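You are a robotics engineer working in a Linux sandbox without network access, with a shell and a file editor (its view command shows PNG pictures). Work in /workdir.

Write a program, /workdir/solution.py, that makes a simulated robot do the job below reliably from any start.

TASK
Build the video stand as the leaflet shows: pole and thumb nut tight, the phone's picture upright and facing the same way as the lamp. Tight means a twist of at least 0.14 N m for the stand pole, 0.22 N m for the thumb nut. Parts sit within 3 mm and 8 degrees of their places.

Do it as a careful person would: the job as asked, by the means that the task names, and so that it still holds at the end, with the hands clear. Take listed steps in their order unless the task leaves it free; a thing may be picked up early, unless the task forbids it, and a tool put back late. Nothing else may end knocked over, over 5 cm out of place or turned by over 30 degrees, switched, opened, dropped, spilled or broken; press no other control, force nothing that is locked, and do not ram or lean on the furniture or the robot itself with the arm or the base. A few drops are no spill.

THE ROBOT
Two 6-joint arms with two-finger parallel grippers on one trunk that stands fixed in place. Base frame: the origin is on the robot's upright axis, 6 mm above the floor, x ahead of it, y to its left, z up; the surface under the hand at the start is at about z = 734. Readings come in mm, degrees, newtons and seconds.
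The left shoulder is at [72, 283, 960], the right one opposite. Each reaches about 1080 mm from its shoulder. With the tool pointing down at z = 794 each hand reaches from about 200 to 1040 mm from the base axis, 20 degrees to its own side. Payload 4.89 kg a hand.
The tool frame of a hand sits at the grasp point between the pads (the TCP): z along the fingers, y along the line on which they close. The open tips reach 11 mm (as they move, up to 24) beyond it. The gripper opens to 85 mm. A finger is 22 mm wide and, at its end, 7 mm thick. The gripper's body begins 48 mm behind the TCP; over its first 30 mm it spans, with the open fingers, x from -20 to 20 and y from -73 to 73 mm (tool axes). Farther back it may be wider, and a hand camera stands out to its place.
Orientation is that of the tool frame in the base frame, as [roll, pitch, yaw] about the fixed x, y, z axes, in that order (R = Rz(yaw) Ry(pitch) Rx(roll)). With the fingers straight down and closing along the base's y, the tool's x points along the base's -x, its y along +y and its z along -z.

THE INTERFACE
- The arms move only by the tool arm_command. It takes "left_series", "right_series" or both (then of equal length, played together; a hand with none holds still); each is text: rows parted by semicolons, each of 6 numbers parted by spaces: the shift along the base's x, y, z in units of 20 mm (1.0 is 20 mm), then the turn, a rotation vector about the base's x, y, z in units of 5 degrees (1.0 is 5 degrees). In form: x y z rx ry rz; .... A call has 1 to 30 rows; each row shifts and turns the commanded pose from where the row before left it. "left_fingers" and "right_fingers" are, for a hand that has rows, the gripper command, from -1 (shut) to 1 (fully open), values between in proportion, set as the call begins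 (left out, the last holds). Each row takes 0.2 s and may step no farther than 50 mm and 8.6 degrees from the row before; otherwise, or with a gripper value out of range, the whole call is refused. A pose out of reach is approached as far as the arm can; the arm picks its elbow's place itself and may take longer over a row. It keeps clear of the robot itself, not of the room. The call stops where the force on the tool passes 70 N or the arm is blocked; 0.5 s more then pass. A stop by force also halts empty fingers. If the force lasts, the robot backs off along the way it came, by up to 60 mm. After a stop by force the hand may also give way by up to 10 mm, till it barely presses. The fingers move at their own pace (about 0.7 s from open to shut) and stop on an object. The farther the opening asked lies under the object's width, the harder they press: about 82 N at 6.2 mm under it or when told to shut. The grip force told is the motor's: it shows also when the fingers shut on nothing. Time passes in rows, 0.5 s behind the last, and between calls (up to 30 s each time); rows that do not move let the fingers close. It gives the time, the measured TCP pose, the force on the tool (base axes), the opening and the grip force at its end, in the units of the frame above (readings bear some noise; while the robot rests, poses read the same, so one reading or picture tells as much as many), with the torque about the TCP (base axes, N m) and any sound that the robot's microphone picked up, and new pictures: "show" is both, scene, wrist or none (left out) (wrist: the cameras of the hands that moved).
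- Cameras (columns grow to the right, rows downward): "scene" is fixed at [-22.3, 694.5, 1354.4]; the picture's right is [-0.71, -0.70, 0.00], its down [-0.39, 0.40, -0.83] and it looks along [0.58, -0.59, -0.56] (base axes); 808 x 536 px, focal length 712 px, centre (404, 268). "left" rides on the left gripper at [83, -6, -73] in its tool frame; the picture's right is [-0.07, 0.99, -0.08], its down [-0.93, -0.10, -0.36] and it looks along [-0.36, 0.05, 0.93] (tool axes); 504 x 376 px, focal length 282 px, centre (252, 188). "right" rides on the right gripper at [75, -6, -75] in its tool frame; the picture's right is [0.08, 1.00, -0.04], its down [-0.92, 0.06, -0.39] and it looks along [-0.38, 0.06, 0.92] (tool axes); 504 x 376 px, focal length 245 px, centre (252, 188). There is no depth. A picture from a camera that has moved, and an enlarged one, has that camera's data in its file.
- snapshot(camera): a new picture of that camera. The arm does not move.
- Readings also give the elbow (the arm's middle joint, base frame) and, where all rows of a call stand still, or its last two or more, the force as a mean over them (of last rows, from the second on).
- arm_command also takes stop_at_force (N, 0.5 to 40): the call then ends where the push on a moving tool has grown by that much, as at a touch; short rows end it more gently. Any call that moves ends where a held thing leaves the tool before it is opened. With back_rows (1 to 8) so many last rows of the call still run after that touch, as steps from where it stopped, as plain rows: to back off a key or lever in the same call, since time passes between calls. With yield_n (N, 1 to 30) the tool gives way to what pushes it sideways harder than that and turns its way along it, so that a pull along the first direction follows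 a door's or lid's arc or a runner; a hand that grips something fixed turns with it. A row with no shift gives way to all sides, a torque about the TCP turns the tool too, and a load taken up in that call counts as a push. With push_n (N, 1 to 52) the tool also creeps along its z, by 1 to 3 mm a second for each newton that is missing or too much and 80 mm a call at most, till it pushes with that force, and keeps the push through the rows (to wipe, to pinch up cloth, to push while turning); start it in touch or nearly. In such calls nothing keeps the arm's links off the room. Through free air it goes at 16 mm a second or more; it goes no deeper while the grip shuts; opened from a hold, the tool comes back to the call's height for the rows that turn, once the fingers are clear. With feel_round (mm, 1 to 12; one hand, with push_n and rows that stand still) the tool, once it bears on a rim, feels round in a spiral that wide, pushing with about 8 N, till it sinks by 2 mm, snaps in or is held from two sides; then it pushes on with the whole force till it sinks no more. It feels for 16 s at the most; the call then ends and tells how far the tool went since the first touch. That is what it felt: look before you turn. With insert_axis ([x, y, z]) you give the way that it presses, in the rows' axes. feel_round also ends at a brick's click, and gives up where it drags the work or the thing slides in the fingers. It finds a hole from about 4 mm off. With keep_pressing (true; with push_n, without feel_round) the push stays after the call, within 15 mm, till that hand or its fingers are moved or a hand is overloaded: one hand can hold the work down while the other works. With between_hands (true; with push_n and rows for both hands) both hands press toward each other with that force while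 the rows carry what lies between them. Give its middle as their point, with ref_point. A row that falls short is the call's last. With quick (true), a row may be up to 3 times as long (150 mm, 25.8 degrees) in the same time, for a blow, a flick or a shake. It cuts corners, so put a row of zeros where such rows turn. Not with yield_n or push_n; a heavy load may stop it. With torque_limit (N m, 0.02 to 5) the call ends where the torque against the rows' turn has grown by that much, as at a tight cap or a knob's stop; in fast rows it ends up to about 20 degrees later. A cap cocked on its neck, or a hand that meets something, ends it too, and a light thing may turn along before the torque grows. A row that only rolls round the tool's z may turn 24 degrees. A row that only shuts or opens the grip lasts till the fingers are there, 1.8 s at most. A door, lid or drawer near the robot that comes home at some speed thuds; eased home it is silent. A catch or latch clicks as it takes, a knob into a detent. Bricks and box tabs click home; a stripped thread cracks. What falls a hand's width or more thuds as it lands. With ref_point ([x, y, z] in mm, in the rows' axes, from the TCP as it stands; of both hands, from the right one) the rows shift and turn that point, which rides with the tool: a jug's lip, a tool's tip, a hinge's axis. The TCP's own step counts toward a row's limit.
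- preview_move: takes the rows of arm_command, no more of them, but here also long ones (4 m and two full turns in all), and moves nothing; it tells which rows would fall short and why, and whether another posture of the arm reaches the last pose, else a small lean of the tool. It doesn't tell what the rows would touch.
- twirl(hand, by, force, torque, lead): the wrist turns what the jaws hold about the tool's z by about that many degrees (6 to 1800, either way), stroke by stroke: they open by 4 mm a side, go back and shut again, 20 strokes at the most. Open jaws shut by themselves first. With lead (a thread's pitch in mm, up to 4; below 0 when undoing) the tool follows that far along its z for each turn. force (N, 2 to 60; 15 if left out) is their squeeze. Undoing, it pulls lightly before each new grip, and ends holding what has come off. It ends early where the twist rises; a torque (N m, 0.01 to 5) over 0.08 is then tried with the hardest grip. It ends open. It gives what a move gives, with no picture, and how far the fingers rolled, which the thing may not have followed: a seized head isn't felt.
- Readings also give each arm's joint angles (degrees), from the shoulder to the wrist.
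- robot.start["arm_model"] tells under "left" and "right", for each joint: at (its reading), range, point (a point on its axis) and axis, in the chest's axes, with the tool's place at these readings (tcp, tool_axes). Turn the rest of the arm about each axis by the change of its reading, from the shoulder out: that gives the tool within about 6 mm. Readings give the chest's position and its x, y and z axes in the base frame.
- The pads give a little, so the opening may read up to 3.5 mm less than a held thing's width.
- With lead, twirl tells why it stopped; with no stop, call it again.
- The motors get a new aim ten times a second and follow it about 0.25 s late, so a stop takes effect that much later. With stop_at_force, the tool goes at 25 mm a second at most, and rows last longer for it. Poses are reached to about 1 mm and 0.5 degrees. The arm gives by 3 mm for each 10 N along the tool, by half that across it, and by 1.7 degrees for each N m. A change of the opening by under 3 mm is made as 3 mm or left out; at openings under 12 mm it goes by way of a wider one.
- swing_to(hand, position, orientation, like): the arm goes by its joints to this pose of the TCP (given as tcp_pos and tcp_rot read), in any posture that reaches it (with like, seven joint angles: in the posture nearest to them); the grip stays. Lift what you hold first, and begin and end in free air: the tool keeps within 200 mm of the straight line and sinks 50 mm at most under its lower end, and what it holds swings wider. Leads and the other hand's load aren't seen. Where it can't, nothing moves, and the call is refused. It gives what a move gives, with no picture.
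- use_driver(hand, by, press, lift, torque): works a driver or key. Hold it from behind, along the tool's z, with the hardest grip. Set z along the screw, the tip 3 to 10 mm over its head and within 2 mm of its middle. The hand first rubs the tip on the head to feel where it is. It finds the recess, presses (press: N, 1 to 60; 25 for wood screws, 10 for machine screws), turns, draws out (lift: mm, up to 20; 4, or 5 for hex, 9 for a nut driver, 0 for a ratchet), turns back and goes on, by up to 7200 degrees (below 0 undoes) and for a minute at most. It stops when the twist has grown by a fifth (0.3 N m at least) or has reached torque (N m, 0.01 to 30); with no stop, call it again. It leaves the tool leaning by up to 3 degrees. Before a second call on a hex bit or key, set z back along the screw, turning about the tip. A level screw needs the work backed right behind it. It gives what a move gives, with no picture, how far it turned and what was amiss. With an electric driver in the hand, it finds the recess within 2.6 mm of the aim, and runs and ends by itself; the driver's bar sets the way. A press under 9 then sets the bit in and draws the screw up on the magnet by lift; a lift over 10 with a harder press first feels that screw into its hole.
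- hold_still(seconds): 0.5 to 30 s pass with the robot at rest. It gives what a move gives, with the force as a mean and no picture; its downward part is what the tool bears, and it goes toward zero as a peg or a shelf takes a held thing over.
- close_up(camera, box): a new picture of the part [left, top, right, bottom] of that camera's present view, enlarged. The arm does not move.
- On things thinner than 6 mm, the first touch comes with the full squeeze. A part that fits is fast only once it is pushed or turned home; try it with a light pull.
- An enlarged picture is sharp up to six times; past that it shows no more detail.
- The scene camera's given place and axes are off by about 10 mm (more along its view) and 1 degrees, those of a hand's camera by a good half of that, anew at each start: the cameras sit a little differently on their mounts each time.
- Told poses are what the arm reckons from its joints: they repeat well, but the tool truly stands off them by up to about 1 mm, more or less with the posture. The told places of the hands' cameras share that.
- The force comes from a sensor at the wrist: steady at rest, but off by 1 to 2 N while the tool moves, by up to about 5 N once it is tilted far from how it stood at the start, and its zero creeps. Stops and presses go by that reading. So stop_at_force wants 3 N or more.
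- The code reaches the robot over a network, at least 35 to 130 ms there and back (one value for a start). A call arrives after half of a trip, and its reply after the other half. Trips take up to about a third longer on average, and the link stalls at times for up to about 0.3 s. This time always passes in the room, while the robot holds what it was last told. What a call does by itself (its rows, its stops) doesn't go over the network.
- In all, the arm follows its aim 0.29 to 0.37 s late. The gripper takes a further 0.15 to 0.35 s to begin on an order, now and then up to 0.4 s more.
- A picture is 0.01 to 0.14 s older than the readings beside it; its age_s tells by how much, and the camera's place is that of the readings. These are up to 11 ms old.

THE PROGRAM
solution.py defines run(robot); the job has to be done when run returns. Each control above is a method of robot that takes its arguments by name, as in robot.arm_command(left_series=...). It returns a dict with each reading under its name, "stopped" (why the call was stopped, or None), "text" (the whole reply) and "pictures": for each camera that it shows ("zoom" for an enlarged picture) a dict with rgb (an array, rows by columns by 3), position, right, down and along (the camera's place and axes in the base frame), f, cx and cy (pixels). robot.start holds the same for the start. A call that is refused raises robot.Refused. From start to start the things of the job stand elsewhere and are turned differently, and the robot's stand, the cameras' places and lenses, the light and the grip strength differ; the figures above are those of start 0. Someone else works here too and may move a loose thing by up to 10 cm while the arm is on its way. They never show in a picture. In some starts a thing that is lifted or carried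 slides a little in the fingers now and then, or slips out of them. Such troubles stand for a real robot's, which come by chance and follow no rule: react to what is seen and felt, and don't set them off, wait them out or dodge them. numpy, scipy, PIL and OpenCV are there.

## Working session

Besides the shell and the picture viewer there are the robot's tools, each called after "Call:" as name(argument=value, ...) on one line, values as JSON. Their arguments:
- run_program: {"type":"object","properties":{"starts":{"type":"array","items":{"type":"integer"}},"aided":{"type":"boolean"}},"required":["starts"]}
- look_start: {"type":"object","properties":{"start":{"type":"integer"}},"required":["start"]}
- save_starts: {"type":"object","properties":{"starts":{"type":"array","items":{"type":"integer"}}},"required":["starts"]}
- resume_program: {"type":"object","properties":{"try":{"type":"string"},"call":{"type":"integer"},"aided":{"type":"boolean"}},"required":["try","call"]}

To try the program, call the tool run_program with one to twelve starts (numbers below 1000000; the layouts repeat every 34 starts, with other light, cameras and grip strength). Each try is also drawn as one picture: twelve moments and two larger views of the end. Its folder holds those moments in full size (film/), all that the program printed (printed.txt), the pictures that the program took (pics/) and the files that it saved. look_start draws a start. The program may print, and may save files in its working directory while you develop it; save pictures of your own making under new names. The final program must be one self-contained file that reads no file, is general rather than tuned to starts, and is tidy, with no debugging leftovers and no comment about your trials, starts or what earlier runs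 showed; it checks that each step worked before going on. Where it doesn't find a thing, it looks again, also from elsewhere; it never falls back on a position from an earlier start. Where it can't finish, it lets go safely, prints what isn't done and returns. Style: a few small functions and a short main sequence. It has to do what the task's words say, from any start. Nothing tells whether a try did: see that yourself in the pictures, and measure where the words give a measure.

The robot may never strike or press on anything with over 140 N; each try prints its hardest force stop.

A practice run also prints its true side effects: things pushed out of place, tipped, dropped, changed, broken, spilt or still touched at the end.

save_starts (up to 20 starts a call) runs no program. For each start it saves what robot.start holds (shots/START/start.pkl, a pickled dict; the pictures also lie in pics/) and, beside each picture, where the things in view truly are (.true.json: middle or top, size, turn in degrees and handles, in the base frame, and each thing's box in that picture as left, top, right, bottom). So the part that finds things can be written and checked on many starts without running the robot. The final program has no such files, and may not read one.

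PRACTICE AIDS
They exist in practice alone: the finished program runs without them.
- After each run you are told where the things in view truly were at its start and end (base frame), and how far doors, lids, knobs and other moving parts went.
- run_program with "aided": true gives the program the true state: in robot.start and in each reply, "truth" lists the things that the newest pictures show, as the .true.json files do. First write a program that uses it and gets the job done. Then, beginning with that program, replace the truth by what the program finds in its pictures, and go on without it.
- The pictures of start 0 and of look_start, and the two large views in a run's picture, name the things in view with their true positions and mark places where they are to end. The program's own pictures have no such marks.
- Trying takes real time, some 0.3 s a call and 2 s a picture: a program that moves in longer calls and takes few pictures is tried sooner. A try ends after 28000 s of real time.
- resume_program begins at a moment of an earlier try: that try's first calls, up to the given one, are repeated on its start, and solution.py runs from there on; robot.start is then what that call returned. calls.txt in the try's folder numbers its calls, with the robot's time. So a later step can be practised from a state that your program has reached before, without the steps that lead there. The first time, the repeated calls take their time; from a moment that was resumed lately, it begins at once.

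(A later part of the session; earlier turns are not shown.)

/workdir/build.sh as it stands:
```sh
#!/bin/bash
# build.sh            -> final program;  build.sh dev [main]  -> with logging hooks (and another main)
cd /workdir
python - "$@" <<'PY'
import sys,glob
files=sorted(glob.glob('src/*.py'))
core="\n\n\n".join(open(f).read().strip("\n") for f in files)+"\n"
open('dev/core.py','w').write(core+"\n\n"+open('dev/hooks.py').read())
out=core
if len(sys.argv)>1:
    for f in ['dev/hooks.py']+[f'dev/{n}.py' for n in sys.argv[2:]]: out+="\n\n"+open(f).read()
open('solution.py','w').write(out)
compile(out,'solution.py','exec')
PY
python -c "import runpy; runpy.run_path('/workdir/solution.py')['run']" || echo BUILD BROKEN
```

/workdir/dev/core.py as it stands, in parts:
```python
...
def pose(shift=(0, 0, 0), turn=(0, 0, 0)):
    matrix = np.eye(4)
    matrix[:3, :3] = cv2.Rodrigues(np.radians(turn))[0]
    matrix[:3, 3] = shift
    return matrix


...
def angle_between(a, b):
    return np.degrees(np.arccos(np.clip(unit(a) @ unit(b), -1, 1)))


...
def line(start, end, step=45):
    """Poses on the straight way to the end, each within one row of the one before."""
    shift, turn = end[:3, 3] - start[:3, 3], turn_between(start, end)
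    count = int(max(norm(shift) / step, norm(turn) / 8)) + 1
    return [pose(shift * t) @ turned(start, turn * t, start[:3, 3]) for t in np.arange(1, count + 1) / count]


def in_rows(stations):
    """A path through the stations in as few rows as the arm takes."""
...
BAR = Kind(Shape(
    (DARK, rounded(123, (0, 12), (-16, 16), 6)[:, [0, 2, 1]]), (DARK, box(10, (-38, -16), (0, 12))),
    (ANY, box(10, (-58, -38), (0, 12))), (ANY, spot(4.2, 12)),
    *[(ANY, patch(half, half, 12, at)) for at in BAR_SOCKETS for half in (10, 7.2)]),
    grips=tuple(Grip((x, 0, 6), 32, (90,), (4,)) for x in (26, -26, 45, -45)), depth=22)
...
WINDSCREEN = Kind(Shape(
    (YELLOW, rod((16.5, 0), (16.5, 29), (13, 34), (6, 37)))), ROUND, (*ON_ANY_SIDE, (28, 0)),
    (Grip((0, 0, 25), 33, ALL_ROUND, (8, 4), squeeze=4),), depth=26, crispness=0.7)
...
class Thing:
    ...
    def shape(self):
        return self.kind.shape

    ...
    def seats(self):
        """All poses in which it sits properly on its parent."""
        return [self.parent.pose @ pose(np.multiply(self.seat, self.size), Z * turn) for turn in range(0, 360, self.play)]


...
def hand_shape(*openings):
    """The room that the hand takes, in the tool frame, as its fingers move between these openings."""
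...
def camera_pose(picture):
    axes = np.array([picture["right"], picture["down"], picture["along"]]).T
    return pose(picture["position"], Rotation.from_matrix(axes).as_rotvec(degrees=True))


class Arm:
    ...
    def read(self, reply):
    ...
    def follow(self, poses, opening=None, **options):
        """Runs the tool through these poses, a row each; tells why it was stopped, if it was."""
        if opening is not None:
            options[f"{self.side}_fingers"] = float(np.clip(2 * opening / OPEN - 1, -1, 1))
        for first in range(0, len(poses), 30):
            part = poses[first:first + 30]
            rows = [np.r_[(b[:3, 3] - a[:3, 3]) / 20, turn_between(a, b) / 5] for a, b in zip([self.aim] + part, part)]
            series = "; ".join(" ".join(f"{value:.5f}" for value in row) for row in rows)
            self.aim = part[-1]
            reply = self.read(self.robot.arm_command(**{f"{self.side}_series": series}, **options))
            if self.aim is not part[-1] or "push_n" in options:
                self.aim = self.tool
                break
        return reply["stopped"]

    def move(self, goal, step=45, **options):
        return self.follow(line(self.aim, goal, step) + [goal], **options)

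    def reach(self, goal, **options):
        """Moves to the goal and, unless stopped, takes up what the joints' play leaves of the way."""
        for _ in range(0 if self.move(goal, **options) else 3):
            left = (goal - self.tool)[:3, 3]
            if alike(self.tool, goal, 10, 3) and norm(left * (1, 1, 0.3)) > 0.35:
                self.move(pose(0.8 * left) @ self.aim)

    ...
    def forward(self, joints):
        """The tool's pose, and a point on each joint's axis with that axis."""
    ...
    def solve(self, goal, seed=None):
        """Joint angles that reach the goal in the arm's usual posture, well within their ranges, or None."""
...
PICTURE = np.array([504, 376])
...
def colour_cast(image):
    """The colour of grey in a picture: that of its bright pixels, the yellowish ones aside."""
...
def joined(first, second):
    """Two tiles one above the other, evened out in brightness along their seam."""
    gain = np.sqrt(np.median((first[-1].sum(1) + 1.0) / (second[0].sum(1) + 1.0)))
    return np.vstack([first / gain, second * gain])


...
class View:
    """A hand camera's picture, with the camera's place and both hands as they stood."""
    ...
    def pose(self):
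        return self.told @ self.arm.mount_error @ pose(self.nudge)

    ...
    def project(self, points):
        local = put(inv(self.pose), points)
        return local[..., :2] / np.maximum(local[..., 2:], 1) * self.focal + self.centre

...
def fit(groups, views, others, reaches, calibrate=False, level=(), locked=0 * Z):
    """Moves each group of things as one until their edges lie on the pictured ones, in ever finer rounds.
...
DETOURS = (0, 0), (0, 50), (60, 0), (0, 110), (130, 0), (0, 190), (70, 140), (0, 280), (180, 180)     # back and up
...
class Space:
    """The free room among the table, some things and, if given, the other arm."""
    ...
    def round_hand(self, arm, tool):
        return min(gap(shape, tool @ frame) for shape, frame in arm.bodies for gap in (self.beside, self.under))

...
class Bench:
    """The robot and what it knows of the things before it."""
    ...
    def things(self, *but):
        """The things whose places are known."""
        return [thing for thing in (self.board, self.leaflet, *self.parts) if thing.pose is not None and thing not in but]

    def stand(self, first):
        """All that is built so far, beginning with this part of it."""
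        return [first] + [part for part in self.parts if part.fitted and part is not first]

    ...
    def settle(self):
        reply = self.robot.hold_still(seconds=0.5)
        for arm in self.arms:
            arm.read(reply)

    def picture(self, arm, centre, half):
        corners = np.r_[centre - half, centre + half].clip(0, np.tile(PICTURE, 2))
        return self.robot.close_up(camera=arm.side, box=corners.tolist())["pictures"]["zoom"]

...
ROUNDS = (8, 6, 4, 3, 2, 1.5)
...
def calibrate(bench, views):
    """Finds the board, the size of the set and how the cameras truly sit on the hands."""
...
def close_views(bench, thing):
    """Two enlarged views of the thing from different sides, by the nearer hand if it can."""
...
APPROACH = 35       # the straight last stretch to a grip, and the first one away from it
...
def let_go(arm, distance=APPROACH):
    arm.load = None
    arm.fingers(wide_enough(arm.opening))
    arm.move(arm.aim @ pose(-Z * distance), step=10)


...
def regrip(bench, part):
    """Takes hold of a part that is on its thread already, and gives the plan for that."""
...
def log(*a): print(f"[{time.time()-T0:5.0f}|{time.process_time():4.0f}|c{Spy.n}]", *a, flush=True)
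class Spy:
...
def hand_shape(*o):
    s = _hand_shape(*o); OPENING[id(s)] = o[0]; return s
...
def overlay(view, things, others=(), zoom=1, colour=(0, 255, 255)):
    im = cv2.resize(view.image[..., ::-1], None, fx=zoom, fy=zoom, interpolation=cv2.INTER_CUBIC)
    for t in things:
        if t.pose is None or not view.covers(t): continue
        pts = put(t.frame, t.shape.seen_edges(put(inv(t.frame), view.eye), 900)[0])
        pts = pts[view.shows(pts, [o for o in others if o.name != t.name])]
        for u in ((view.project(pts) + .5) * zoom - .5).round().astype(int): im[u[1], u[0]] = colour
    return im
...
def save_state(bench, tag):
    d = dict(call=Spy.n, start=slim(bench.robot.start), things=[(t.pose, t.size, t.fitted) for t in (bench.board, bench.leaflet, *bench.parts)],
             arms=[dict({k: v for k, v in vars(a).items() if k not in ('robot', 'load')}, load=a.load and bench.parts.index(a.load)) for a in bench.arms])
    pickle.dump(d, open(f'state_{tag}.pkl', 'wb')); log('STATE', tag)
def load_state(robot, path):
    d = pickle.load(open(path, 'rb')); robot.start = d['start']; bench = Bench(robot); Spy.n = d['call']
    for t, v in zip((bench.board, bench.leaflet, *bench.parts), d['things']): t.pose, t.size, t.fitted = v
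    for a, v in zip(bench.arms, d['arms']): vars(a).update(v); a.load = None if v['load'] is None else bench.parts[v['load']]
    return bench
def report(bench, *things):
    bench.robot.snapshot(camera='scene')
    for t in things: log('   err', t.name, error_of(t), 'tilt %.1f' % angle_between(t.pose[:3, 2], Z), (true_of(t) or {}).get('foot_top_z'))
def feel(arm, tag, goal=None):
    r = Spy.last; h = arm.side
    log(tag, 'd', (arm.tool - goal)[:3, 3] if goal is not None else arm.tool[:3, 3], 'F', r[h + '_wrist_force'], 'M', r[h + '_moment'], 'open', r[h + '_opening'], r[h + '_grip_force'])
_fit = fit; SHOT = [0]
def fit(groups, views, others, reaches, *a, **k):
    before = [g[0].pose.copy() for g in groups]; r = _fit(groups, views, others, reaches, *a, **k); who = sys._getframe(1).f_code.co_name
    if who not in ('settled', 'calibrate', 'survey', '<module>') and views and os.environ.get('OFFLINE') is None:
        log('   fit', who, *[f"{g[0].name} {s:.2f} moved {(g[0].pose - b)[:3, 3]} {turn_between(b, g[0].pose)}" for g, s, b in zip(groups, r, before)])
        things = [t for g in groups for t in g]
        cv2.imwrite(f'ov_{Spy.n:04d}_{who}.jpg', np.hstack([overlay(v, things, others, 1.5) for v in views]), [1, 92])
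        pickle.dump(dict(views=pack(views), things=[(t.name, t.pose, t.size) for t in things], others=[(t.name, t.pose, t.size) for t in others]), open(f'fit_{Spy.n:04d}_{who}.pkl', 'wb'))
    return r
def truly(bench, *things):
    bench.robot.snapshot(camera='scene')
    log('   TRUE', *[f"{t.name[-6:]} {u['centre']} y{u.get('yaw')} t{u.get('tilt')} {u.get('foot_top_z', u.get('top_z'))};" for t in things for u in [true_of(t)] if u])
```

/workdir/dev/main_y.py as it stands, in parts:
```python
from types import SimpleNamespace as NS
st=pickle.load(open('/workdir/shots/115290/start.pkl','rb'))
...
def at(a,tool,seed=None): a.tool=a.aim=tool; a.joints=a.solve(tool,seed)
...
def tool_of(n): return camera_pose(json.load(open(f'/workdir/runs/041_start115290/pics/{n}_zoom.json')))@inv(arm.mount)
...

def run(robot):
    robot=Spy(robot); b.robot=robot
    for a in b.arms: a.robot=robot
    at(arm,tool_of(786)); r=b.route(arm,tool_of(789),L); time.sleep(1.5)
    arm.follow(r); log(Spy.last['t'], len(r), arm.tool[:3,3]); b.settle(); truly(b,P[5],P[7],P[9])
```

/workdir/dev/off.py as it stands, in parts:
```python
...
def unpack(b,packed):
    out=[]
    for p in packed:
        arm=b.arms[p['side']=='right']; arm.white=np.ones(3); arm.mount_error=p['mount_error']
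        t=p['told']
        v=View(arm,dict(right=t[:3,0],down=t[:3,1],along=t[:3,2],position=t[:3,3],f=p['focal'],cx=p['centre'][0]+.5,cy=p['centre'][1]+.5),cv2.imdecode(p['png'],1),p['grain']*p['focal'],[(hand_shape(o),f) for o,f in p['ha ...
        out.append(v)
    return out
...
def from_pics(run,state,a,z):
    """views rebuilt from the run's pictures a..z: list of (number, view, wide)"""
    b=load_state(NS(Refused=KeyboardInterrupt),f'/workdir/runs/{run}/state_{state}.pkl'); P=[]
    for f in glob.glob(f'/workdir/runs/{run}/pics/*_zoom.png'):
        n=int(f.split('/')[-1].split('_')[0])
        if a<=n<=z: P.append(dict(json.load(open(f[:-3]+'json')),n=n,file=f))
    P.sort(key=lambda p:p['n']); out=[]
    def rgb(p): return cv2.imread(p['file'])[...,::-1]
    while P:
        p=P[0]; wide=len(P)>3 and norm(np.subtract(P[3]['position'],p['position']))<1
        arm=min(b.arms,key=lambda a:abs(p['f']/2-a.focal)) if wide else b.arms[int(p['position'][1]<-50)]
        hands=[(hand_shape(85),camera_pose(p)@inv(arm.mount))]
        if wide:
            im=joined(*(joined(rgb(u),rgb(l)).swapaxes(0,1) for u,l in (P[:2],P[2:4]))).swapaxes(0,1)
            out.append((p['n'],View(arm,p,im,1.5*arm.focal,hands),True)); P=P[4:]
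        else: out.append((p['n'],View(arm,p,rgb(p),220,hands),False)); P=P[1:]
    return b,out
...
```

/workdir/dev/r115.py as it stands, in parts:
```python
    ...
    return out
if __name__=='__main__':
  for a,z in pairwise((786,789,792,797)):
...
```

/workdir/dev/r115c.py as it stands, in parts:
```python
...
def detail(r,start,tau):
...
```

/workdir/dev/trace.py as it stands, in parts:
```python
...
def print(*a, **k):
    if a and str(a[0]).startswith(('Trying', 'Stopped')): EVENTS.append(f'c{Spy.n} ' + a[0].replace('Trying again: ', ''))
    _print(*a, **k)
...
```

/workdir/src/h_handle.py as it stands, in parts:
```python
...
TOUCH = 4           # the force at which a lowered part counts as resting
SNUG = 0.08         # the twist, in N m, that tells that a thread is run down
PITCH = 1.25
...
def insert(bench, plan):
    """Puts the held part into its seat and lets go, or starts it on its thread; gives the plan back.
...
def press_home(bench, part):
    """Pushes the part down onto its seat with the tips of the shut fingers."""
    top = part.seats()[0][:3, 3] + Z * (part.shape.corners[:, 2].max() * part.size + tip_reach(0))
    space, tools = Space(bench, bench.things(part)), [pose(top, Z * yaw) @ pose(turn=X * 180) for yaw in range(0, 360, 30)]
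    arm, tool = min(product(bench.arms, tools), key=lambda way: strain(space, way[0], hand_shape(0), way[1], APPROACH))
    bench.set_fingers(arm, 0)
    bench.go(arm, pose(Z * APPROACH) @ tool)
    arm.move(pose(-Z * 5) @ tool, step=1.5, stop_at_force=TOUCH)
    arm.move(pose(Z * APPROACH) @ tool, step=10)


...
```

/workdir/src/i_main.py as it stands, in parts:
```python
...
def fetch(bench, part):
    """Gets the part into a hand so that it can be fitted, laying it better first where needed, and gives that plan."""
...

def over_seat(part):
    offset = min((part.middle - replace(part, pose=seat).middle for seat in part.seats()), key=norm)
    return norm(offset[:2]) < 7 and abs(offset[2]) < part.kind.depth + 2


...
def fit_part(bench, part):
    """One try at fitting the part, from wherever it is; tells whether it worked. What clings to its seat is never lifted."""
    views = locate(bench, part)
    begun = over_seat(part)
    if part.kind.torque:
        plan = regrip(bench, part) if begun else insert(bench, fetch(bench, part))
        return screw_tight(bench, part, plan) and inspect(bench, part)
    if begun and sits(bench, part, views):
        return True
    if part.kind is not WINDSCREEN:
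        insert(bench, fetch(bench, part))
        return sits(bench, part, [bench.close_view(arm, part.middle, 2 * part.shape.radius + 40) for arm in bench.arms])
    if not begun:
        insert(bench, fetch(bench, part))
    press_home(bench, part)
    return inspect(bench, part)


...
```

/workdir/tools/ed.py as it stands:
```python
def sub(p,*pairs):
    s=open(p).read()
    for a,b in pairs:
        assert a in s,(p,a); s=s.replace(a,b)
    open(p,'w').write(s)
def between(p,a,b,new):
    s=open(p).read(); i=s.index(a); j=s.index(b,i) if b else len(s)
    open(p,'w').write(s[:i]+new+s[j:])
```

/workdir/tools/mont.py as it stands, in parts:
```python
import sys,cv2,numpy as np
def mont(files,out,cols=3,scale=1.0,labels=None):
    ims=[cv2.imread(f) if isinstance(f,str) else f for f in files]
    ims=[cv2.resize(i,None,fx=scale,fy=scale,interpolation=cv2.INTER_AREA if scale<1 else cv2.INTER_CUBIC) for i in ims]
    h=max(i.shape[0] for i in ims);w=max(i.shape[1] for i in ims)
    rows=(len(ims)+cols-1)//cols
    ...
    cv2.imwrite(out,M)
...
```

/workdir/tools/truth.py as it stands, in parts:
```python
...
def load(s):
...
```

```bash
cd /workdir && cat > dev/r181.py <<'E'
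from off import *
run='/workdir/runs/041_start181431'
st=pickle.load(open('/workdir/shots/181431/start.pkl','rb'))
b=Bench(NS(start=st,Refused=KeyboardInterrupt))
N=sorted(int(f.split('/')[-1].split('_')[0]) for f in glob.glob(run+'/pics/*_zoom.png'))
def pic(n): return dict(json.load(open(f'{run}/pics/{n:03d}_zoom.json')),rgb=cv2.imread(f'{run}/pics/{n:03d}_zoom.png')[...,::-1])
views=[]
for i in range(0,40,4):
    P4=[pic(n) for n in N[i:i+4]]
    if norm(np.subtract(P4[3]['position'],P4[0]['position']))>1: break
    arm=min(b.arms,key=lambda a:abs(P4[0]['f']/2-a.focal))
    im=joined(*(joined(u['rgb'],l['rgb']).swapaxes(0,1) for u,l in (P4[:2],P4[2:]))).swapaxes(0,1)
    if arm.white is None: arm.white=colour_cast(im)
    views.append(View(arm,P4[0],im,500 if i<8 else 1.5*arm.focal,[(hand_shape(85),camera_pose(P4[0])@inv(arm.mount))]))
b.board.size=.96; b.board.pose=pose((502,78,747),Z*-77)@pose(-b.board.shape.middle*.96)
calibrate(b,views); k=b.board.size; print(len(views),k)
P=b.parts
def reset():
    P[0].pose=pose((539,129,759))@pose(-P[0].shape.middle*k)
    for p in P[1:13]:
        p.pose=p.seats()[0]; p.fitted=p.kind is not WINDSCREEN
        if p.kind is BAR: p.pose=p.pose@pose(turn=Z*-88)
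reset(); w=P[12]; arm=b.arms[0]; ims=[]
def view(n):
    p=pic(n); return View(arm,p,p['rgb'],norm(p['position']-w.middle),[(hand_shape(85),camera_pose(p)@inv(arm.mount))])
W=[n for n in N if n>700 and norm(view(n).project(w.middle)-PICTURE/2)<25]; print(W)
for a,z in zip(W[::2],W[1::2]):
    reset(); vs=[view(a),view(z)]
    for _ in range(2):
        s,_=fit([[w],b.stand(w.parent)],vs,b.things(),ROUNDS[2:]+(1,),level=[w.parent])
        print(a,z,'score %.2f'%s,'off',(w.pose-w.seats()[0])[:3,3],'mid',w.middle-replace(w,pose=w.seats()[0]).middle,'tilt %.1f'%angle_between(w.pose[:3,2],Z),end=' | ')
    print()
    if a in(W[0],W[-2]): ims+=[overlay(v,[w,P[9],P[7]],b.things(),1.5) for v in vs]
cv2.imwrite('/workdir/view/f9.png',np.vstack([np.hstack(ims[:2]),np.hstack(ims[2:])]))
E
sleep 20; cd dev && python r181.py
```

```text
10 0.9378940497193003
[703, 707, 716, 719, 747, 750, 765, 768, 777, 781, 796, 799, 808, 811, 827, 830, 839, 842, 857, 861, 938, 941]
703 707 score 0.61 off [-0.9  0.2  1.7] mid [ 0.7 -1.1  1.5] tilt 6.8 | 703 707 score 0.62 off [-0.9  0.3  1.6] mid [ 0.7 -1.1  1.5] tilt 7.1 | 
716 719 score 0.62 off [-0.9  0.3  1.6] mid [ 0.8 -1.1  1.5] tilt 7.1 | 716 719 score 0.63 off [-1.   0.3  1.6] mid [ 0.8 -1.1  1.4] tilt 7.4 | 
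747 750 score 0.63 off [-0.9  0.2  1.6] mid [ 0.8 -0.9  1.5] tilt 6.6 | 747 750 score 0.63 off [-0.9  0.2  1.6] mid [ 0.8 -0.9  1.5] tilt 6.9 | 
765 768 score 0.63 off [-0.9  0.2  1.6] mid [ 0.8 -1.1  1.5] tilt 7.1 | 765 768 score 0.64 off [-1.   0.2  1.6] mid [ 0.8 -1.1  1.5] tilt 7.2 | 
777 781 score 0.62 off [-0.8  0.3  1.6] mid [ 0.9 -1.   1.5] tilt 7.1 | 777 781 score 0.62 off [-0.9  0.3  1.6] mid [ 0.9 -1.1  1.5] tilt 7.3 | 
796 799 score 0.63 off [-1.   0.4  1.6] mid [ 0.7 -1.   1.4] tilt 7.4 | 796 799 score 0.62 off [-1.   0.4  1.5] mid [ 0.7 -1.2  1.4] tilt 7.6 | 
808 811 score 0.61 off [-0.9  0.4  1.6] mid [ 0.8 -1.   1.5] tilt 7.2 | 808 811 score 0.62 off [-1.   0.5  1.6] mid [ 0.7 -1.   1.5] tilt 7.5 | 
827 830 score 0.66 off [-0.7  0.7  2.7] mid [ 0.3 -0.8  2.6] tilt 6.0 | 827 830 score 0.66 off [-0.9  1.   2.9] mid [ 0.3 -0.7  2.7] tilt 7.0 | 
839 842 score 0.65 off [-1.   1.1  2.8] mid [ 0.2 -0.8  2.6] tilt 7.1 | 839 842 score 0.64 off [-1.   1.2  2.8] mid [ 0.1 -0.9  2.6] tilt 7.7 | 
857 861 score 0.64 off [-0.7  0.1 -0.2] mid [-0.1 -0.6 -0.2] tilt 3.1 | 857 861 score 0.63 off [-0.7  0.2 -0.1] mid [-0.1 -0.6 -0.1] tilt 3.2 | 
938 941 score 0.61 off [-0.5  0.1  0. ] mid [ 0.1 -0.4  0. ] tilt 2.6 | 938 941 score 0.60 off [-0.4  0.2  0.2] mid [ 0.1 -0.3  0.2] tilt 2.4 | 
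```

```bash
cd /workdir; grep -h "  press " runs/03[0-9]_*/printed.txt | sed 's/^[^]]*] *//' | cut -c1-70 | head -24; awk '$1>=640 && $1<=690' runs/041_start181431/calls.txt | cut -c1-200 | sed 's/ s / /; s/arm_command/A/; s/hold_still/H/; s/close_up/C/' | paste - - - - - - - -
```

```text
press False d [-0.3 -0.   0.1] F [0.2, 0.7, 3.4] M [-0.1, 0.0, 0.02] o
press False d [ 1.6  0.7 -0.7] F [0.1, -0.3, 1.5] M [-0.01, 0.06, 0.02
press False d [ 0.2 -0.4  1.1] F [0.5, -0.9, 2.2] M [0.12, 0.06, -0.01
press False d [ 0.3 -0.3 -1.3] F [-0.2, -0.5, 3.2] M [0.06, -0.02, 0.0
press False d [0.  0.  0.5] F [0.4, -0.1, 2.0] M [0.04, 0.04, 0.0] ope
press True d [ 0.2 -1.3  0.6] F [0.1, -0.9, 3.5] M [0.11, 0.0, 0.04] o
press False d [-0.8  0.3  0.6] F [0.7, 0.0, 2.3] M [-0.01, 0.11, 0.02]
press False d [-0.1  0.4  0.5] F [-0.3, -0.2, 2.0] M [0.03, -0.03, 0.0
press False d [-0.3  0.   0.2] F [-0.1, 0.0, 1.8] M [0.0, -0.03, 0.0] 
press False d [ 0.6 -0.4  0.6] F [0.6, 0.4, 2.3] M [-0.07, 0.11, 0.01]
press False d [-0.4  0.1  0.1] F [-0.1, -0.3, 3.3] M [0.03, 0.0, 0.02]
press False d [-0.3  1.  -0.6] F [-0.3, 0.1, 2.4] M [-0.02, -0.07, 0.0
press False d [ 0.1 -0.5  0.5] F [-0.6, -0.7, 2.9] M [0.12, -0.11, 0.0
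press False d [-0.1  0.6 -0.1] F [1.0, -0.1, 1.1] M [0.0, 0.17, -0.02]
press False d [-0.1  0.4 -0.5] F [0.1, 0.4, 3.1] M [-0.05, 0.04, 0.0] 
press False d [-0.2  0.1  0.2] F [0.7, 0.9, 0.5] M [-0.1, 0.15, 0.06] 
press False d [ 0.6 -0.7  0.5] F [-0.2, 0.7, 2.7] M [-0.08, -0.02, 0.0
press True d [0.7 0.4 1. ] F [-0.7, 0.2, 2.6] M [0.0, -0.09, -0.03] op
press False d [0.2 0.7 1.1] F [-0.4, 0.4, 0.5] M [-0.06, -0.02, 0.04] 
press False d [ 0.1 -0.3 -0.2] F [-0.5, 1.0, 2.4] M [-0.13, -0.09, 0.0
press False d [0.3 0.1 0.3] F [-0.7, 0.0, 2.5] M [0.01, -0.07, 0.02] o
640 1391.0 A	641 1392.0 H	642 1398.3 A	643 1400.1 A	644 1402.0 A	645 1404.3 A	646 1405.4 H	647 1405.4 C
648 1409.2 A	649 1410.2 H	650 1410.3 C	651 1415.0 A	652 1416.1 H	653 1416.1 C	654 1422.3 A	655 1423.3 H
656 1423.4 C	657 1429.8 A	658 1430.8 H	659 1430.9 C	660 1434.8 A	661 1435.9 H	662 1435.9 C	663 1440.7 A
664 1441.8 H	665 1441.8 C	666 1448.0 A	667 1449.1 H	668 1449.1 C	669 1451.2 A	670 1456.6 A	671 1457.7 H
672 1463.9 A	673 1465.8 A	674 1467.6 A	675 1470.0 A	676 1471.0 H	677 1471.1 C	678 1475.1 A	679 1476.2 H
680 1476.2 C	681 1480.8 A	682 1481.9 H	683 1482.0 C	684 1488.0 A	685 1489.0 H	686 1489.0 C	687 1495.4 A
688 1496.5 H	689 1496.5 C	690 1500.3 A					
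```

```bash
cd /workdir && cat >> dev/r181.py <<'E'
reset(); b.leaflet.pose=pose((849,152,868),Z*-76)@pose(turn=X*60)@pose(-b.leaflet.shape.middle)
P[13].pose=pose((638,-115,776),Z*103)@pose(-P[13].shape.middle*k)
save_state(b,'r181')
E
cd dev && python r181.py | tail -1; cd ..
python - <<'E'
import sys; sys.path.insert(0,'tools')
from ed import *
sub('src/h_handle.py',("""    arm.move(pose(-Z * 5) @ tool, step=1.5, stop_at_force=TOUCH)
    arm.move(pose(Z * APPROACH) @ tool, step=10)""","""    arm.reach(pose(Z * 15) @ tool, step=5, stop_at_force=PRESS)
    arm.move(pose(Z * ((tool - arm.aim)[2, 3] - 10)) @ arm.aim, step=1.5, stop_at_force=PRESS)
    arm.move(pose(Z * APPROACH) @ arm.aim, step=5)"""),
("SNUG = 0.08 ","PRESS = 6           # what the bar's end bears without tipping the stand\nSNUG = 0.08 "))
open('dev/main_y.py','w').write('''
def run(robot):
    robot = Spy(robot); b = load_state(robot, '/workdir/dev/state_r181.pkl'); BENCH.append(b)
    for a in b.arms: a.aim = None
    b.settle(); w = b.parts[12]
    def look():
        w.pose = w.seats()[0]; w.fitted = False
        _fit([[w], b.stand(w.parent)], close_views(b, w), b.things(), ROUNDS[2:] + (1, 1, 1), level=[w.parent])
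        log('LOOK', (w.pose - w.seats()[0])[:3, 3], 'tilt %.1f' % angle_between(w.pose[:3, 2], Z))
    look(); press_home(b, w); look(); press_home(b, w); look()
''')
E
./build.sh dev trace main_y
```

```text
[    7|   8|c0] STATE r181
```

Call:
resume_program(try="041_start181431", call=653, aided=true)

```text
start 181431: the program ran to its end; ended at 1492 s after 46 calls; force stops 0; side effects: none; picture: runs/048_start181431/film.png
truly, at the start (base frame, mm): stand foot middle [533.0, 127.0, 759.0], turned 53.0 degrees; cross bar middle [428.0, 46.0, 752.0], turned -79.0 degrees; riser middle [280.0, 343.0, 754.0], turned -137.0 degrees; riser middle [641.0, 30.0, 765.0], turned 94.0 degrees; phone cradle middle [521.0, 298.0, 761.0], turned -26.0 degrees; demo phone middle [638.0, -115.0, 776.0], turned 103.0 degrees; video lamp middle [345.0, 229.0, 774.0], turned -114.0 degrees; amber diffuser middle [438.0, -99.0, 773.0], turned -77.0 degrees; lamp battery middle [714.0, -68.0, 762.0], turned -51.0 degrees; microphone holder middle [521.0, -171.0, 763.0], turned -78.0 degrees; microphone middle [613.0, -256.0, 765.0], turned 167.0 degrees; windscreen middle [382.0, -174.0, 752.0]; stand pole middle [685.0, 272.0, 747.0], turned 59.0 degrees; thumb nut middle [323.0, 82.0, 743.0], turned 33.0 degrees; beige work board middle [502.0, 78.0, 747.0], turned -77.0 degrees; video stand leaflet middle [849.0, 152.0, 868.0], turned -76.0 degrees
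truly, at the end (base frame, mm): stand foot middle [539.0, 129.0, 759.0], turned 59.0 degrees; cross bar middle [520.0, 129.0, 824.0], turned -88.0 degrees; riser middle [536.0, 228.0, 838.0], turned -88.0 degrees; riser middle [543.0, 31.0, 838.0], turned 92.0 degrees; phone cradle middle [494.0, 128.0, 834.0], turned -88.0 degrees; demo phone middle [638.0, -115.0, 776.0], turned 103.0 degrees; video lamp middle [540.0, 228.0, 874.0], turned -88.0 degrees; amber diffuser middle [527.0, 227.0, 887.0], turned -88.0 degrees; lamp battery middle [549.0, 228.0, 888.0], turned -87.0 degrees; microphone holder middle [543.0, 31.0, 862.0], turned -88.0 degrees; microphone middle [542.0, 31.0, 892.0], turned 168.0 degrees; windscreen middle [543.0, 31.0, 917.0]; stand pole middle [539.0, 129.0, 801.0], turned 3.0 degrees; thumb nut middle [539.0, 129.0, 837.0], turned 48.0 degrees; beige work board middle [503.0, 78.0, 747.0], turned -77.0 degrees; video stand leaflet middle [849.0, 152.0, 868.0], turned -76.0 degrees
[ 1390|   2|c7] LOOK [-0.9 -0.1  1.6] tilt 6.4
[ 1391|   2|c8]    TRUE ophone [542.0, 31.0, 892.0] y168.0 t0 [862.0, 923.0]; screen [543.0, 31.0, 917.0] yNone tNone 935.0;
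[ 1425|   2|c15]       press False d [0.  0.3 1.9] F [0.7, -0.4, 2.7] M [0.01, 0.06, -0.02] open 0.0 83.9
[ 1427|   2|c17]    TRUE ophone [542.0, 31.0, 892.0] y168.0 t0 [861.0, 922.0]; screen [543.0, 30.0, 914.0] yNone tNone 929.0;
[ 1439|   2|c19]    TRUE ophone [542.0, 31.0, 892.0] y168.0 t0 [862.0, 923.0]; screen [543.0, 31.0, 917.0] yNone tNone 935.0;
[ 1449|   3|c26] LOOK [-0.9  0.2  1.5] tilt 7.0
[ 1449|   3|c27]    TRUE ophone [542.0, 31.0, 892.0] y168.0 t0 [862.0, 923.0]; screen [543.0, 31.0, 917.0] yNone tNone 935.0;
[ 1475|   3|c35]       press False d [-0.2  0.2  1.6] F [0.2, -0.5, 3.5] M [0.05, -0.02, 0.01] open 0.0 84.1
[ 1477|   3|c37]    TRUE ophone [542.0, 31.0, 892.0] y168.0 t0 [861.0, 922.0]; screen [543.0, 30.0, 914.0] yNone tNone 929.0;
[ 1488|   3|c39]    TRUE ophone [542.0, 31.0, 892.0] y168.0 t0 [862.0, 923.0]; screen [543.0, 31.0, 917.0] yNone tNone 935.0;
[ 1497|   4|c46] LOOK [-0.9  0.1  1.7] tilt 6.4
```

```bash
cd /workdir && python - <<'E'
s=open('dev/main_y.py').read().split("    look(); press_home")[0]
s+='''    for _ in range(2):
        w.pose = pose(Z * 1.5) @ w.seats()[0]
        plan = regrip(b, w); arm = plan.arm; log('closing along', arm.tool[:3, 1])
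        arm.move(pose(-Z * 5) @ arm.aim, step=1.5, stop_at_force=TOUCH); feel(arm, 'down'); let_go(arm); look(); log(w.pose[:3, 2] * 57)
'''
open('dev/main_y.py','w').write(s)
E
./build.sh dev trace main_y
```

```text
(no output)
```

Call:
resume_program(try="041_start181431", call=653, aided=true)

```text
start 181431: the program ran to its end; ended at 1483 s after 36 calls; force stops 0; side effects: none; picture: runs/049_start181431/film.png
truly, at the start (base frame, mm): stand foot middle [533.0, 127.0, 759.0], turned 53.0 degrees; cross bar middle [428.0, 46.0, 752.0], turned -79.0 degrees; riser middle [280.0, 343.0, 754.0], turned -137.0 degrees; riser middle [641.0, 30.0, 765.0], turned 94.0 degrees; phone cradle middle [521.0, 298.0, 761.0], turned -26.0 degrees; demo phone middle [638.0, -115.0, 776.0], turned 103.0 degrees; video lamp middle [345.0, 229.0, 774.0], turned -114.0 degrees; amber diffuser middle [438.0, -99.0, 773.0], turned -77.0 degrees; lamp battery middle [714.0, -68.0, 762.0], turned -51.0 degrees; microphone holder middle [521.0, -171.0, 763.0], turned -78.0 degrees; microphone middle [613.0, -256.0, 765.0], turned 167.0 degrees; windscreen middle [382.0, -174.0, 752.0]; stand pole middle [685.0, 272.0, 747.0], turned 59.0 degrees; thumb nut middle [323.0, 82.0, 743.0], turned 33.0 degrees; beige work board middle [502.0, 78.0, 747.0], turned -77.0 degrees; video stand leaflet middle [849.0, 152.0, 868.0], turned -76.0 degrees
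truly, at the end (base frame, mm): stand foot middle [539.0, 129.0, 759.0], turned 59.0 degrees; cross bar middle [520.0, 129.0, 824.0], turned -88.0 degrees; riser middle [536.0, 228.0, 838.0], turned -88.0 degrees; riser middle [543.0, 31.0, 838.0], turned 92.0 degrees; phone cradle middle [494.0, 128.0, 834.0], turned -88.0 degrees; demo phone middle [638.0, -115.0, 776.0], turned 103.0 degrees; video lamp middle [539.0, 228.0, 874.0], turned -88.0 degrees; amber diffuser middle [527.0, 227.0, 887.0], turned -88.0 degrees; lamp battery middle [549.0, 228.0, 888.0], turned -87.0 degrees; microphone holder middle [543.0, 31.0, 862.0], turned -88.0 degrees; microphone middle [543.0, 31.0, 892.0], turned 168.0 degrees; windscreen middle [543.0, 31.0, 916.0]; stand pole middle [539.0, 129.0, 801.0], turned 3.0 degrees; thumb nut middle [539.0, 129.0, 837.0], turned 48.0 degrees; beige work board middle [503.0, 78.0, 747.0], turned -77.0 degrees; video stand leaflet middle [849.0, 152.0, 868.0], turned -76.0 degrees
[    3|   3|c1] grasp windscreen left cost 2.2 w 31.0 lean 0/0 err [-0.6 -0.4 -1.1  0.   0. ]
[    8|   3|c5]    fit grasp windscreen 0.63 moved [-2.6  3.6  7.5] [0.  0.  1.3]
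[   17|   3|c9]    held d [ 0.3 -0.2  0.2] F [0.4, -0.6, -0.7] M [0.05, 0.04, 0.0] open 27.2 0.9
[   17|   3|c9] closing along [0.7 0.7 0. ]
[   29|   3|c10] down d [542.7  30.3 933.8] F [0.1, -0.4, 0.5] M [0.02, 0.0, 0.0] open 27.2 0.6
[   47|   4|c19] LOOK [-0.8 -0.1 -0.3] tilt 4.0
[   47|   4|c19] [ 3.7 -1.3 56.9]
[   50|   6|c19] grasp windscreen left cost 2.2 w 31.0 lean 0/0 err [-1.4  1.5  1.5  0.   0. ]
[   57|   6|c23]    fit grasp windscreen 0.69 moved [-1.4  1.1  3. ] [0.  0.  0.5]
[   94|   6|c26]    held d [-0.1  0.5  0.5] F [0.7, -0.6, -0.5] M [0.04, 0.07, 0.0] open 27.2 0.7
[   94|   6|c26] closing along [0.7 0.8 0. ]
[  108|   6|c27] down d [541.4  32.6 935.6] F [0.5, -0.5, 1.2] M [0.0, 0.08, -0.01] open 27.2 0.2
[  133|   7|c36] LOOK [-0.4 -0.3 -0.2] tilt 1.6
[  133|   7|c36] [ 1.6  0.2 57. ]
```

```bash
cd /workdir && python - <<'E'
import sys; sys.path.insert(0,'tools')
from ed import *
sub('src/h_handle.py',("""    arm.reach(pose(Z * 15) @ tool, step=5, stop_at_force=PRESS)
    arm.move(pose(Z * ((tool - arm.aim)[2, 3] - 10)) @ arm.aim, step=1.5, stop_at_force=PRESS)
    arm.move(pose(Z * APPROACH) @ arm.aim, step=5)""","""    arm.move(pose(-Z * 5) @ tool, step=1.5, stop_at_force=TOUCH)
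    arm.move(pose(Z * APPROACH) @ tool, step=10)"""),
("PRESS = 6           # what the bar's end bears without tipping the stand\nSNUG = 0.08 ","SNUG = 0.08 "))
sub('src/i_main.py',('''def over_seat(part):''','''def draw_down(bench, part):
    """Takes a soft part that sits askew by its sides and draws it onto its seat."""
    arm = regrip(bench, part).arm
    arm.move(pose(-Z * 3) @ part.seats()[0] @ inv(arm.hold), step=1.5, stop_at_force=TOUCH)
    let_go(arm)


def over_seat(part):'''),('''    if not begun:
        insert(bench, fetch(bench, part))
    press_home''','''    if begun:
        draw_down(bench, part)
    else:
        insert(bench, fetch(bench, part))
    press_home'''))
E
cat > dev/r115d.py <<'E'
from r115c import *
d=pose((1.2,-.4,1))
for p in P: p.pose=None if p.pose is None else d@p.pose
at(arm,tool_of(786)); goal=tool_of(789); end=arm.solve(goal); space=Space(b,b.things(),L)
print('rooms',space.round_hand(arm,arm.aim),space.round_hand(arm,goal))
for (i,(b0,u0)),(j,(b1,u1)) in product(enumerate(DETOURS[:4]),repeat=2):
    if i+j>4: continue
    rise=pose(Z*u0)@arm.aim@pose(-Z*b0); sink=pose(Z*u1)@goal@pose(-Z*b1); f,l=arm.solve(rise,arm.joints),arm.solve(sink,end)
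    sw=np.linspace(f,l,int(np.abs(l-f).max()/3)+2); S=[arm.forward(q)[0] for q in sw]
    r=line(arm.aim,rise)+in_rows([rise]+S[1:-1]+[sink])+line(sink,goal)
    print(i,j,'swing %.0f'%min(space.round_hand(arm,t) for t in S),'in %.0f'%min(space.round_hand(arm,t) for t in line(sink,goal,10)),len(r),detail(r,arm.aim,.15))
E
cd dev && python r115d.py | tail -n +3 | sed 's/np.float64//g'
```

```text
rooms 99.0 2.3317850753087264
0 0 swing -3 in 2 17 ((-3, (1.4), 'tip2', (6, -46, 7)), (63, (3.6)))
0 1 swing 1 in 1 18 ((8, (1.48), 'tip2', (11, -57, 19)), (64, (4.0)))
0 2 swing 6 in 2 18 ((7, (1.54), 'tip2', (10, -53, 18)), (64, (4.0)))
0 3 swing 26 in 1 19 ((27, (1.48), 'tip2', (19, -63, 38)), (64, (4.24)))
1 0 swing 2 in 2 18 ((3, (2.86), 'camera', (109, 23, -71)), (63, (3.82)))
1 1 swing 1 in 1 19 ((17, (3.1), 'camera', (123, 41, -57)), (64, (4.2)))
1 2 swing 20 in 2 19 ((21, (3.2), 'camera', (117, 46, -53)), (64, (4.2)))
1 3 swing 34 in 1 20 ((43, (3.48), 'camera', (148, 68, -31)), (64, (4.44)))
2 0 swing 2 in 2 18 ((5, (2.82), 'camera', (111, 17, -69)), (63, (3.82)))
2 1 swing 1 in 1 19 ((18, (3.1), 'camera', (124, 43, -56)), (64, (4.2)))
2 2 swing 20 in 2 19 ((21, (3.2), 'camera', (117, 46, -53)), (64, (4.2)))
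3 0 swing 2 in 2 19 ((10, (3.08), 'camera', (116, 28, -65)), (63, (4.06)))
3 1 swing 1 in 1 20 ((21, (3.32), 'camera', (127, 46, -54)), (64, (4.4)))
```

```bash
cd /workdir && python - <<'E'
src=open('dev/r115.py').read().split("if __name__")[0].replace('from off import *','from types import SimpleNamespace as NS').replace("\nprint(","\n(")
src+='''
def run(robot):
    robot=Spy(robot); b.robot=robot
    for a in b.arms: a.robot=robot
    at(arm,tool_of(786)); goal=tool_of(789); end=arm.solve(goal)
    rise=pose(Z*50)@arm.aim; sink=goal@pose(-Z*60); f,l=arm.solve(rise,arm.joints),arm.solve(sink,end)
    sw=np.linspace(f,l,int(np.abs(l-f).max()/3)+2); S=[arm.forward(q)[0] for q in sw]
    r=line(arm.aim,rise)+in_rows([rise]+S[1:-1]+[sink])+line(sink,goal)
    arm.follow(r); log(Spy.last['t'], len(r), arm.tool[:3,3]); b.settle(); truly(b,P[5],P[7],P[9])
'''
open('dev/main_y.py','w').write(src)
E
./build.sh dev main_y
```

```text
(no output)
```

Call:
resume_program(try="041_start115290", call=736, aided=true)

```text
start 115290: the program ran to its end; ended at 1453 s after 3 calls; force stops 0; side effects: the hand isn't clear of vr lamp; picture: runs/050_start115290/film.png
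truly, at the start (base frame, mm): stand foot middle [510.0, -173.0, 756.0], turned -19.0 degrees; cross bar middle [433.0, -63.0, 749.0], turned 69.0 degrees; riser middle [453.0, 269.0, 751.0], turned -15.0 degrees; riser middle [488.0, -368.0, 762.0], turned -87.0 degrees; phone cradle middle [537.0, 116.0, 758.0], turned 81.0 degrees; demo phone middle [525.0, -342.0, 773.0], turned 80.0 degrees; video lamp middle [711.0, 1.0, 760.0], turned 17.0 degrees; amber diffuser middle [376.0, -242.0, 770.0], turned -102.0 degrees; lamp battery middle [346.0, 1.0, 759.0], turned -167.0 degrees; microphone holder middle [313.0, -350.0, 760.0], turned -73.0 degrees; microphone middle [560.0, 30.0, 774.0], turned 80.0 degrees; windscreen middle [343.0, -452.0, 749.0]; stand pole middle [364.0, 176.0, 745.0], turned -100.0 degrees; thumb nut middle [492.0, 146.0, 751.0], turned -34.0 degrees; beige work board middle [497.0, -97.0, 744.0], turned -99.0 degrees; video stand leaflet middle [860.0, -98.0, 864.0], turned -93.0 degrees
truly, at the end (base frame, mm): stand foot middle [511.0, -172.0, 756.0], turned -22.0 degrees; cross bar middle [494.0, -162.0, 822.0], turned -121.0 degrees; riser middle [563.0, -87.0, 836.0], turned -31.0 degrees; riser middle [461.0, -258.0, 836.0], turned -122.0 degrees; phone cradle middle [472.0, -149.0, 832.0], turned 59.0 degrees; demo phone middle [525.0, -342.0, 773.0], turned 80.0 degrees; video lamp middle [567.0, -89.0, 872.0], turned -121.0 degrees; amber diffuser middle [557.0, -82.0, 886.0], turned 59.0 degrees; lamp battery middle [587.0, -69.0, 749.0], turned 54.0 degrees; microphone holder middle [461.0, -258.0, 860.0], turned -29.0 degrees; microphone middle [461.0, -258.0, 891.0], turned 72.0 degrees; windscreen middle [343.0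, -452.0, 749.0]; stand pole middle [511.0, -172.0, 799.0], turned 74.0 degrees; thumb nut middle [511.0, -172.0, 835.0], turned 114.0 degrees; beige work board middle [497.0, -97.0, 744.0], turned -99.0 degrees; video stand leaflet middle [860.0, -98.0, 864.0], turned -93.0 degrees
[    3|   1|c1] 1451.8 19 [ 579.5 -136.9  843.5]
[    5|   1|c3]    TRUE  riser [461.0, -258.0, 836.0] y-122.0 t0 [817.0, 855.0]; holder [461.0, -258.0, 860.0] y-29.0 t0 [844.0, 877.0]; ophone [461.0, -258.0, 891.0] y72.0 t0 [860.0, 922.0];
```

```bash
cd /workdir && sed -i 's/sink=goal@pose(-Z\*60)/sink=goal/' dev/main_y.py && ./build.sh dev main_y
```

```text
(no output)
```

Call:
resume_program(try="041_start115290", call=736, aided=true)

```text
start 115290: the program ran to its end; ended at 1453 s after 3 calls; force stops 0; side effects: the hand isn't clear of vr lamp; picture: runs/051_start115290/film.png
truly, at the start (base frame, mm): stand foot middle [510.0, -173.0, 756.0], turned -19.0 degrees; cross bar middle [433.0, -63.0, 749.0], turned 69.0 degrees; riser middle [453.0, 269.0, 751.0], turned -15.0 degrees; riser middle [488.0, -368.0, 762.0], turned -87.0 degrees; phone cradle middle [537.0, 116.0, 758.0], turned 81.0 degrees; demo phone middle [525.0, -342.0, 773.0], turned 80.0 degrees; video lamp middle [711.0, 1.0, 760.0], turned 17.0 degrees; amber diffuser middle [376.0, -242.0, 770.0], turned -102.0 degrees; lamp battery middle [346.0, 1.0, 759.0], turned -167.0 degrees; microphone holder middle [313.0, -350.0, 760.0], turned -73.0 degrees; microphone middle [560.0, 30.0, 774.0], turned 80.0 degrees; windscreen middle [343.0, -452.0, 749.0]; stand pole middle [364.0, 176.0, 745.0], turned -100.0 degrees; thumb nut middle [492.0, 146.0, 751.0], turned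 -34.0 degrees; beige work board middle [497.0, -97.0, 744.0], turned -99.0 degrees; video stand leaflet middle [860.0, -98.0, 864.0], turned -93.0 degrees
truly, at the end (base frame, mm): stand foot middle [511.0, -172.0, 756.0], turned -22.0 degrees; cross bar middle [494.0, -162.0, 822.0], turned -121.0 degrees; riser middle [563.0, -87.0, 836.0], turned -31.0 degrees; riser middle [461.0, -258.0, 836.0], turned -122.0 degrees; phone cradle middle [472.0, -149.0, 832.0], turned 59.0 degrees; demo phone middle [525.0, -342.0, 773.0], turned 80.0 degrees; video lamp middle [567.0, -89.0, 872.0], turned -121.0 degrees; amber diffuser middle [557.0, -82.0, 886.0], turned 59.0 degrees; lamp battery middle [587.0, -69.0, 749.0], turned 54.0 degrees; microphone holder middle [461.0, -258.0, 860.0], turned -29.0 degrees; microphone middle [461.0, -258.0, 891.0], turned 72.0 degrees; windscreen middle [343.0, -452.0, 749.0]; stand pole middle [511.0, -172.0, 799.0], turned 74.0 degrees; thumb nut middle [511.0, -172.0, 835.0], turned 114.0 degrees; beige work board middle [497.0, -97.0, 744.0], turned -99.0 degrees; video stand leaflet middle [860.0, -98.0, 864.0], turned -93.0 degrees
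[    3|   1|c1] 1451.6 18 [ 579.4 -136.9  843.6]
[    4|   1|c3]    TRUE  riser [461.0, -258.0, 836.0] y-122.0 t0 [817.0, 855.0]; holder [461.0, -258.0, 860.0] y-29.0 t0 [844.0, 877.0]; ophone [461.0, -258.0, 891.0] y72.0 t0 [860.0, 922.0];
```

```bash
cd /workdir && grep -n -i "diffuser" runs/039_start30/printed.txt | cut -c1-200 | head -24; grep -n "^\[.*   <" runs/039_start30/printed.txt | cut -c1-220 | head -20; cat runs/041_start115290/pics/{197,200,203,206,209,213,216}_zoom.json | sed 's/}/}\n/g' | cut -c1-170
```

```text
222:[ 1847| 189|c577] ===== amber diffuser
223:[ 1847| 189|c577] STATE amber_diffuser
225:[ 1877| 195|c591]    sight amber diffuser 2 views [-1.1  0.6  0.1  0.   0.5]
226:[ 1878| 195|c591] hand_over amber diffuser
227:[ 1878| 195|c591] grasp amber diffuser right cost 12.6 w 58.8 lean 1/45 err [-1.1  0.6  0.1  0.  -0.5]
228:[ 1884| 195|c595]    fit grasp amber diffuser 0.62 moved [ 0.2 -0.1  0.2] [-0.   0.  -0.1]
231:Trying again: the amber diffuser slipped out of the fingers.
233:[ 1919| 201|c612]    sight amber diffuser 2 views [-1.5  0.8  0.5  0.  -0.5]
234:[ 1920| 201|c612] hand_over amber diffuser
235:[ 1920| 201|c612] grasp amber diffuser right cost 9.8 w 58.8 lean 1/45 err [-1.5  0.8  0.5  0.  -0.5]
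236:[ 1926| 202|c616]    fit grasp amber diffuser 0.59 moved [ 0.2  0.2 -0.3] [-0.  0. -0.]
237:Trying again: the fingers missed the amber diffuser.
239:[ 1957| 203|c634]    sight amber diffuser 2 views [-0.6  0.2  0.1  0.  -0.5]
240:[ 1957| 203|c634] hand_over amber diffuser
241:[ 1957| 203|c634] grasp amber diffuser right cost 12.4 w 58.8 lean 1/45 err [-0.6  0.2  0.1  0.  -0.5]
242:[ 1961| 204|c638]    fit grasp amber diffuser 0.58 moved [ 0.3 -0.1  0.3] [-0.   0.  -0.1]
244:[ 1992| 204|c649]    fit worth amber diffuser 0.60 moved [ 0.3 -0.3  0.3] [ 0.  -0.3 -0.3]
245:[ 1992| 204|c649]    fit worth amber diffuser 0.60 moved [ 0.3 -0.3  0.3] [ 0.  -0.3 -0.3]
246:[ 1992| 204|c649]    fit worth amber diffuser 0.60 moved [ 0.4 -0.4  6.3] [-0.  -0.3 -0.3]
247:[ 1992| 204|c649]    fit worth amber diffuser 0.23 moved [-1.2 -0.1  9.5] [-5.1  0.3  0.3]
248:[ 1992| 204|c649]    fit worth amber diffuser 0.13 moved [-4.  -0.6  1.2] [-0.7  0.   0. ]
249:[ 1992| 204|c649]    fit worth amber diffuser 0.11 moved [-0.8 -0.7  5.1] [-6.7  0.1  0.1]
250:[ 1992| 205|c649]    fit measure amber diffuser 0.60 moved [-0.  -0.1  0.1] [-0.1  0.   0. ]
251:[ 1992| 205|c649] grasp amber diffuser left cost 5.7 w 2.8 lean 45/0 err [-0.9  0.6 -0.1  0.   0.1]
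37:[  714| 149|c138]    < twirl ['hand', 'by', 'force', 'torque', 'lead'] fingers rolled: 900.0 | strokes: 6
38:[  779| 149|c139]    < twirl ['hand', 'by', 'force', 'torque', 'lead'] fingers rolled: 459.0 | strokes: 5 | stopped: the twist at the wrist rose to the torque asked for
84:[ 1117| 159|c260]    < twirl ['hand', 'by', 'force', 'torque', 'lead'] fingers rolled: 900.0 | strokes: 6
85:[ 1211| 159|c261]    < twirl ['hand', 'by', 'force', 'torque', 'lead'] fingers rolled: 900.0 | strokes: 6
86:[ 1243| 159|c262]    < twirl ['hand', 'by', 'force', 'torque', 'lead'] fingers rolled: 38.0 | strokes: 2 | stopped: the twist at the wrist rose to the torque asked for
173:[ 1626| 175|c469]    < arm_command [] right hand out of reach, approached as far as the arm can: row 23 (row 23: the arm would meet the robot's body; short by 6.0 mm and 3.0 degrees)
230:[ 1893| 195|c599]    < arm_command ['stop_at_force'] stopped in row 7 (right hand): the held thing left the tool; the commanded pose is now the measured one
{"position": [386.6, -317.0, 893.0], "right": [-0.7648, 0.6431, -0.0392], "down": [0.3551, 0.4715, 0.8072], "along": [0.5376, 0.6034, -0.5889], "f": 535.7, "cx": 250.9, "
{"position": [323.9, -139.0, 892.7], "right": [0.1759, 0.9838, -0.0332], "down": [0.5863, -0.0776, 0.8063], "along": [0.7907, -0.1614, -0.5905], "f": 533.1, "cx": 248.4, 
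{"position": [396.4, -306.4, 921.9], "right": [-0.7661, 0.6418, -0.0348], "down": [0.3547, 0.4672, 0.8099], "along": [0.536, 0.6081, -0.5855], "f": 624.3, "cx": 254.1, "c
{"position": [337.6, -141.3, 922.9], "right": [0.1712, 0.9847, -0.032], "down": [0.5869, -0.0759, 0.8061], "along": [0.7914, -0.1568, -0.5909], "f": 625.9, "cx": 252.4, "
{"position": [387.6, -317.7, 892.5], "right": [-0.7655, 0.6427, -0.0311], "down": [0.3604, 0.4685, 0.8066], "along": [0.533, 0.6063, -0.5903], "f": 535.7, "cx": 251.5, "c
{"position": [324.1, -138.4, 892.7], "right": [0.1757, 0.9838, -0.034], "down": [0.5843, -0.0764, 0.8079], "along": [0.7923, -0.1617, -0.5884], "f": 534.4, "cx": 249.2, "
{"position": [259.9, -243.7, 929.1], "right": [-0.7644, 0.6437, -0.0371], "down": [0.3578, 0.4712, 0.8062], "along": [0.5364, 0.603, -0.5904], "f": 385.5, "cx": 267.4, "c
```

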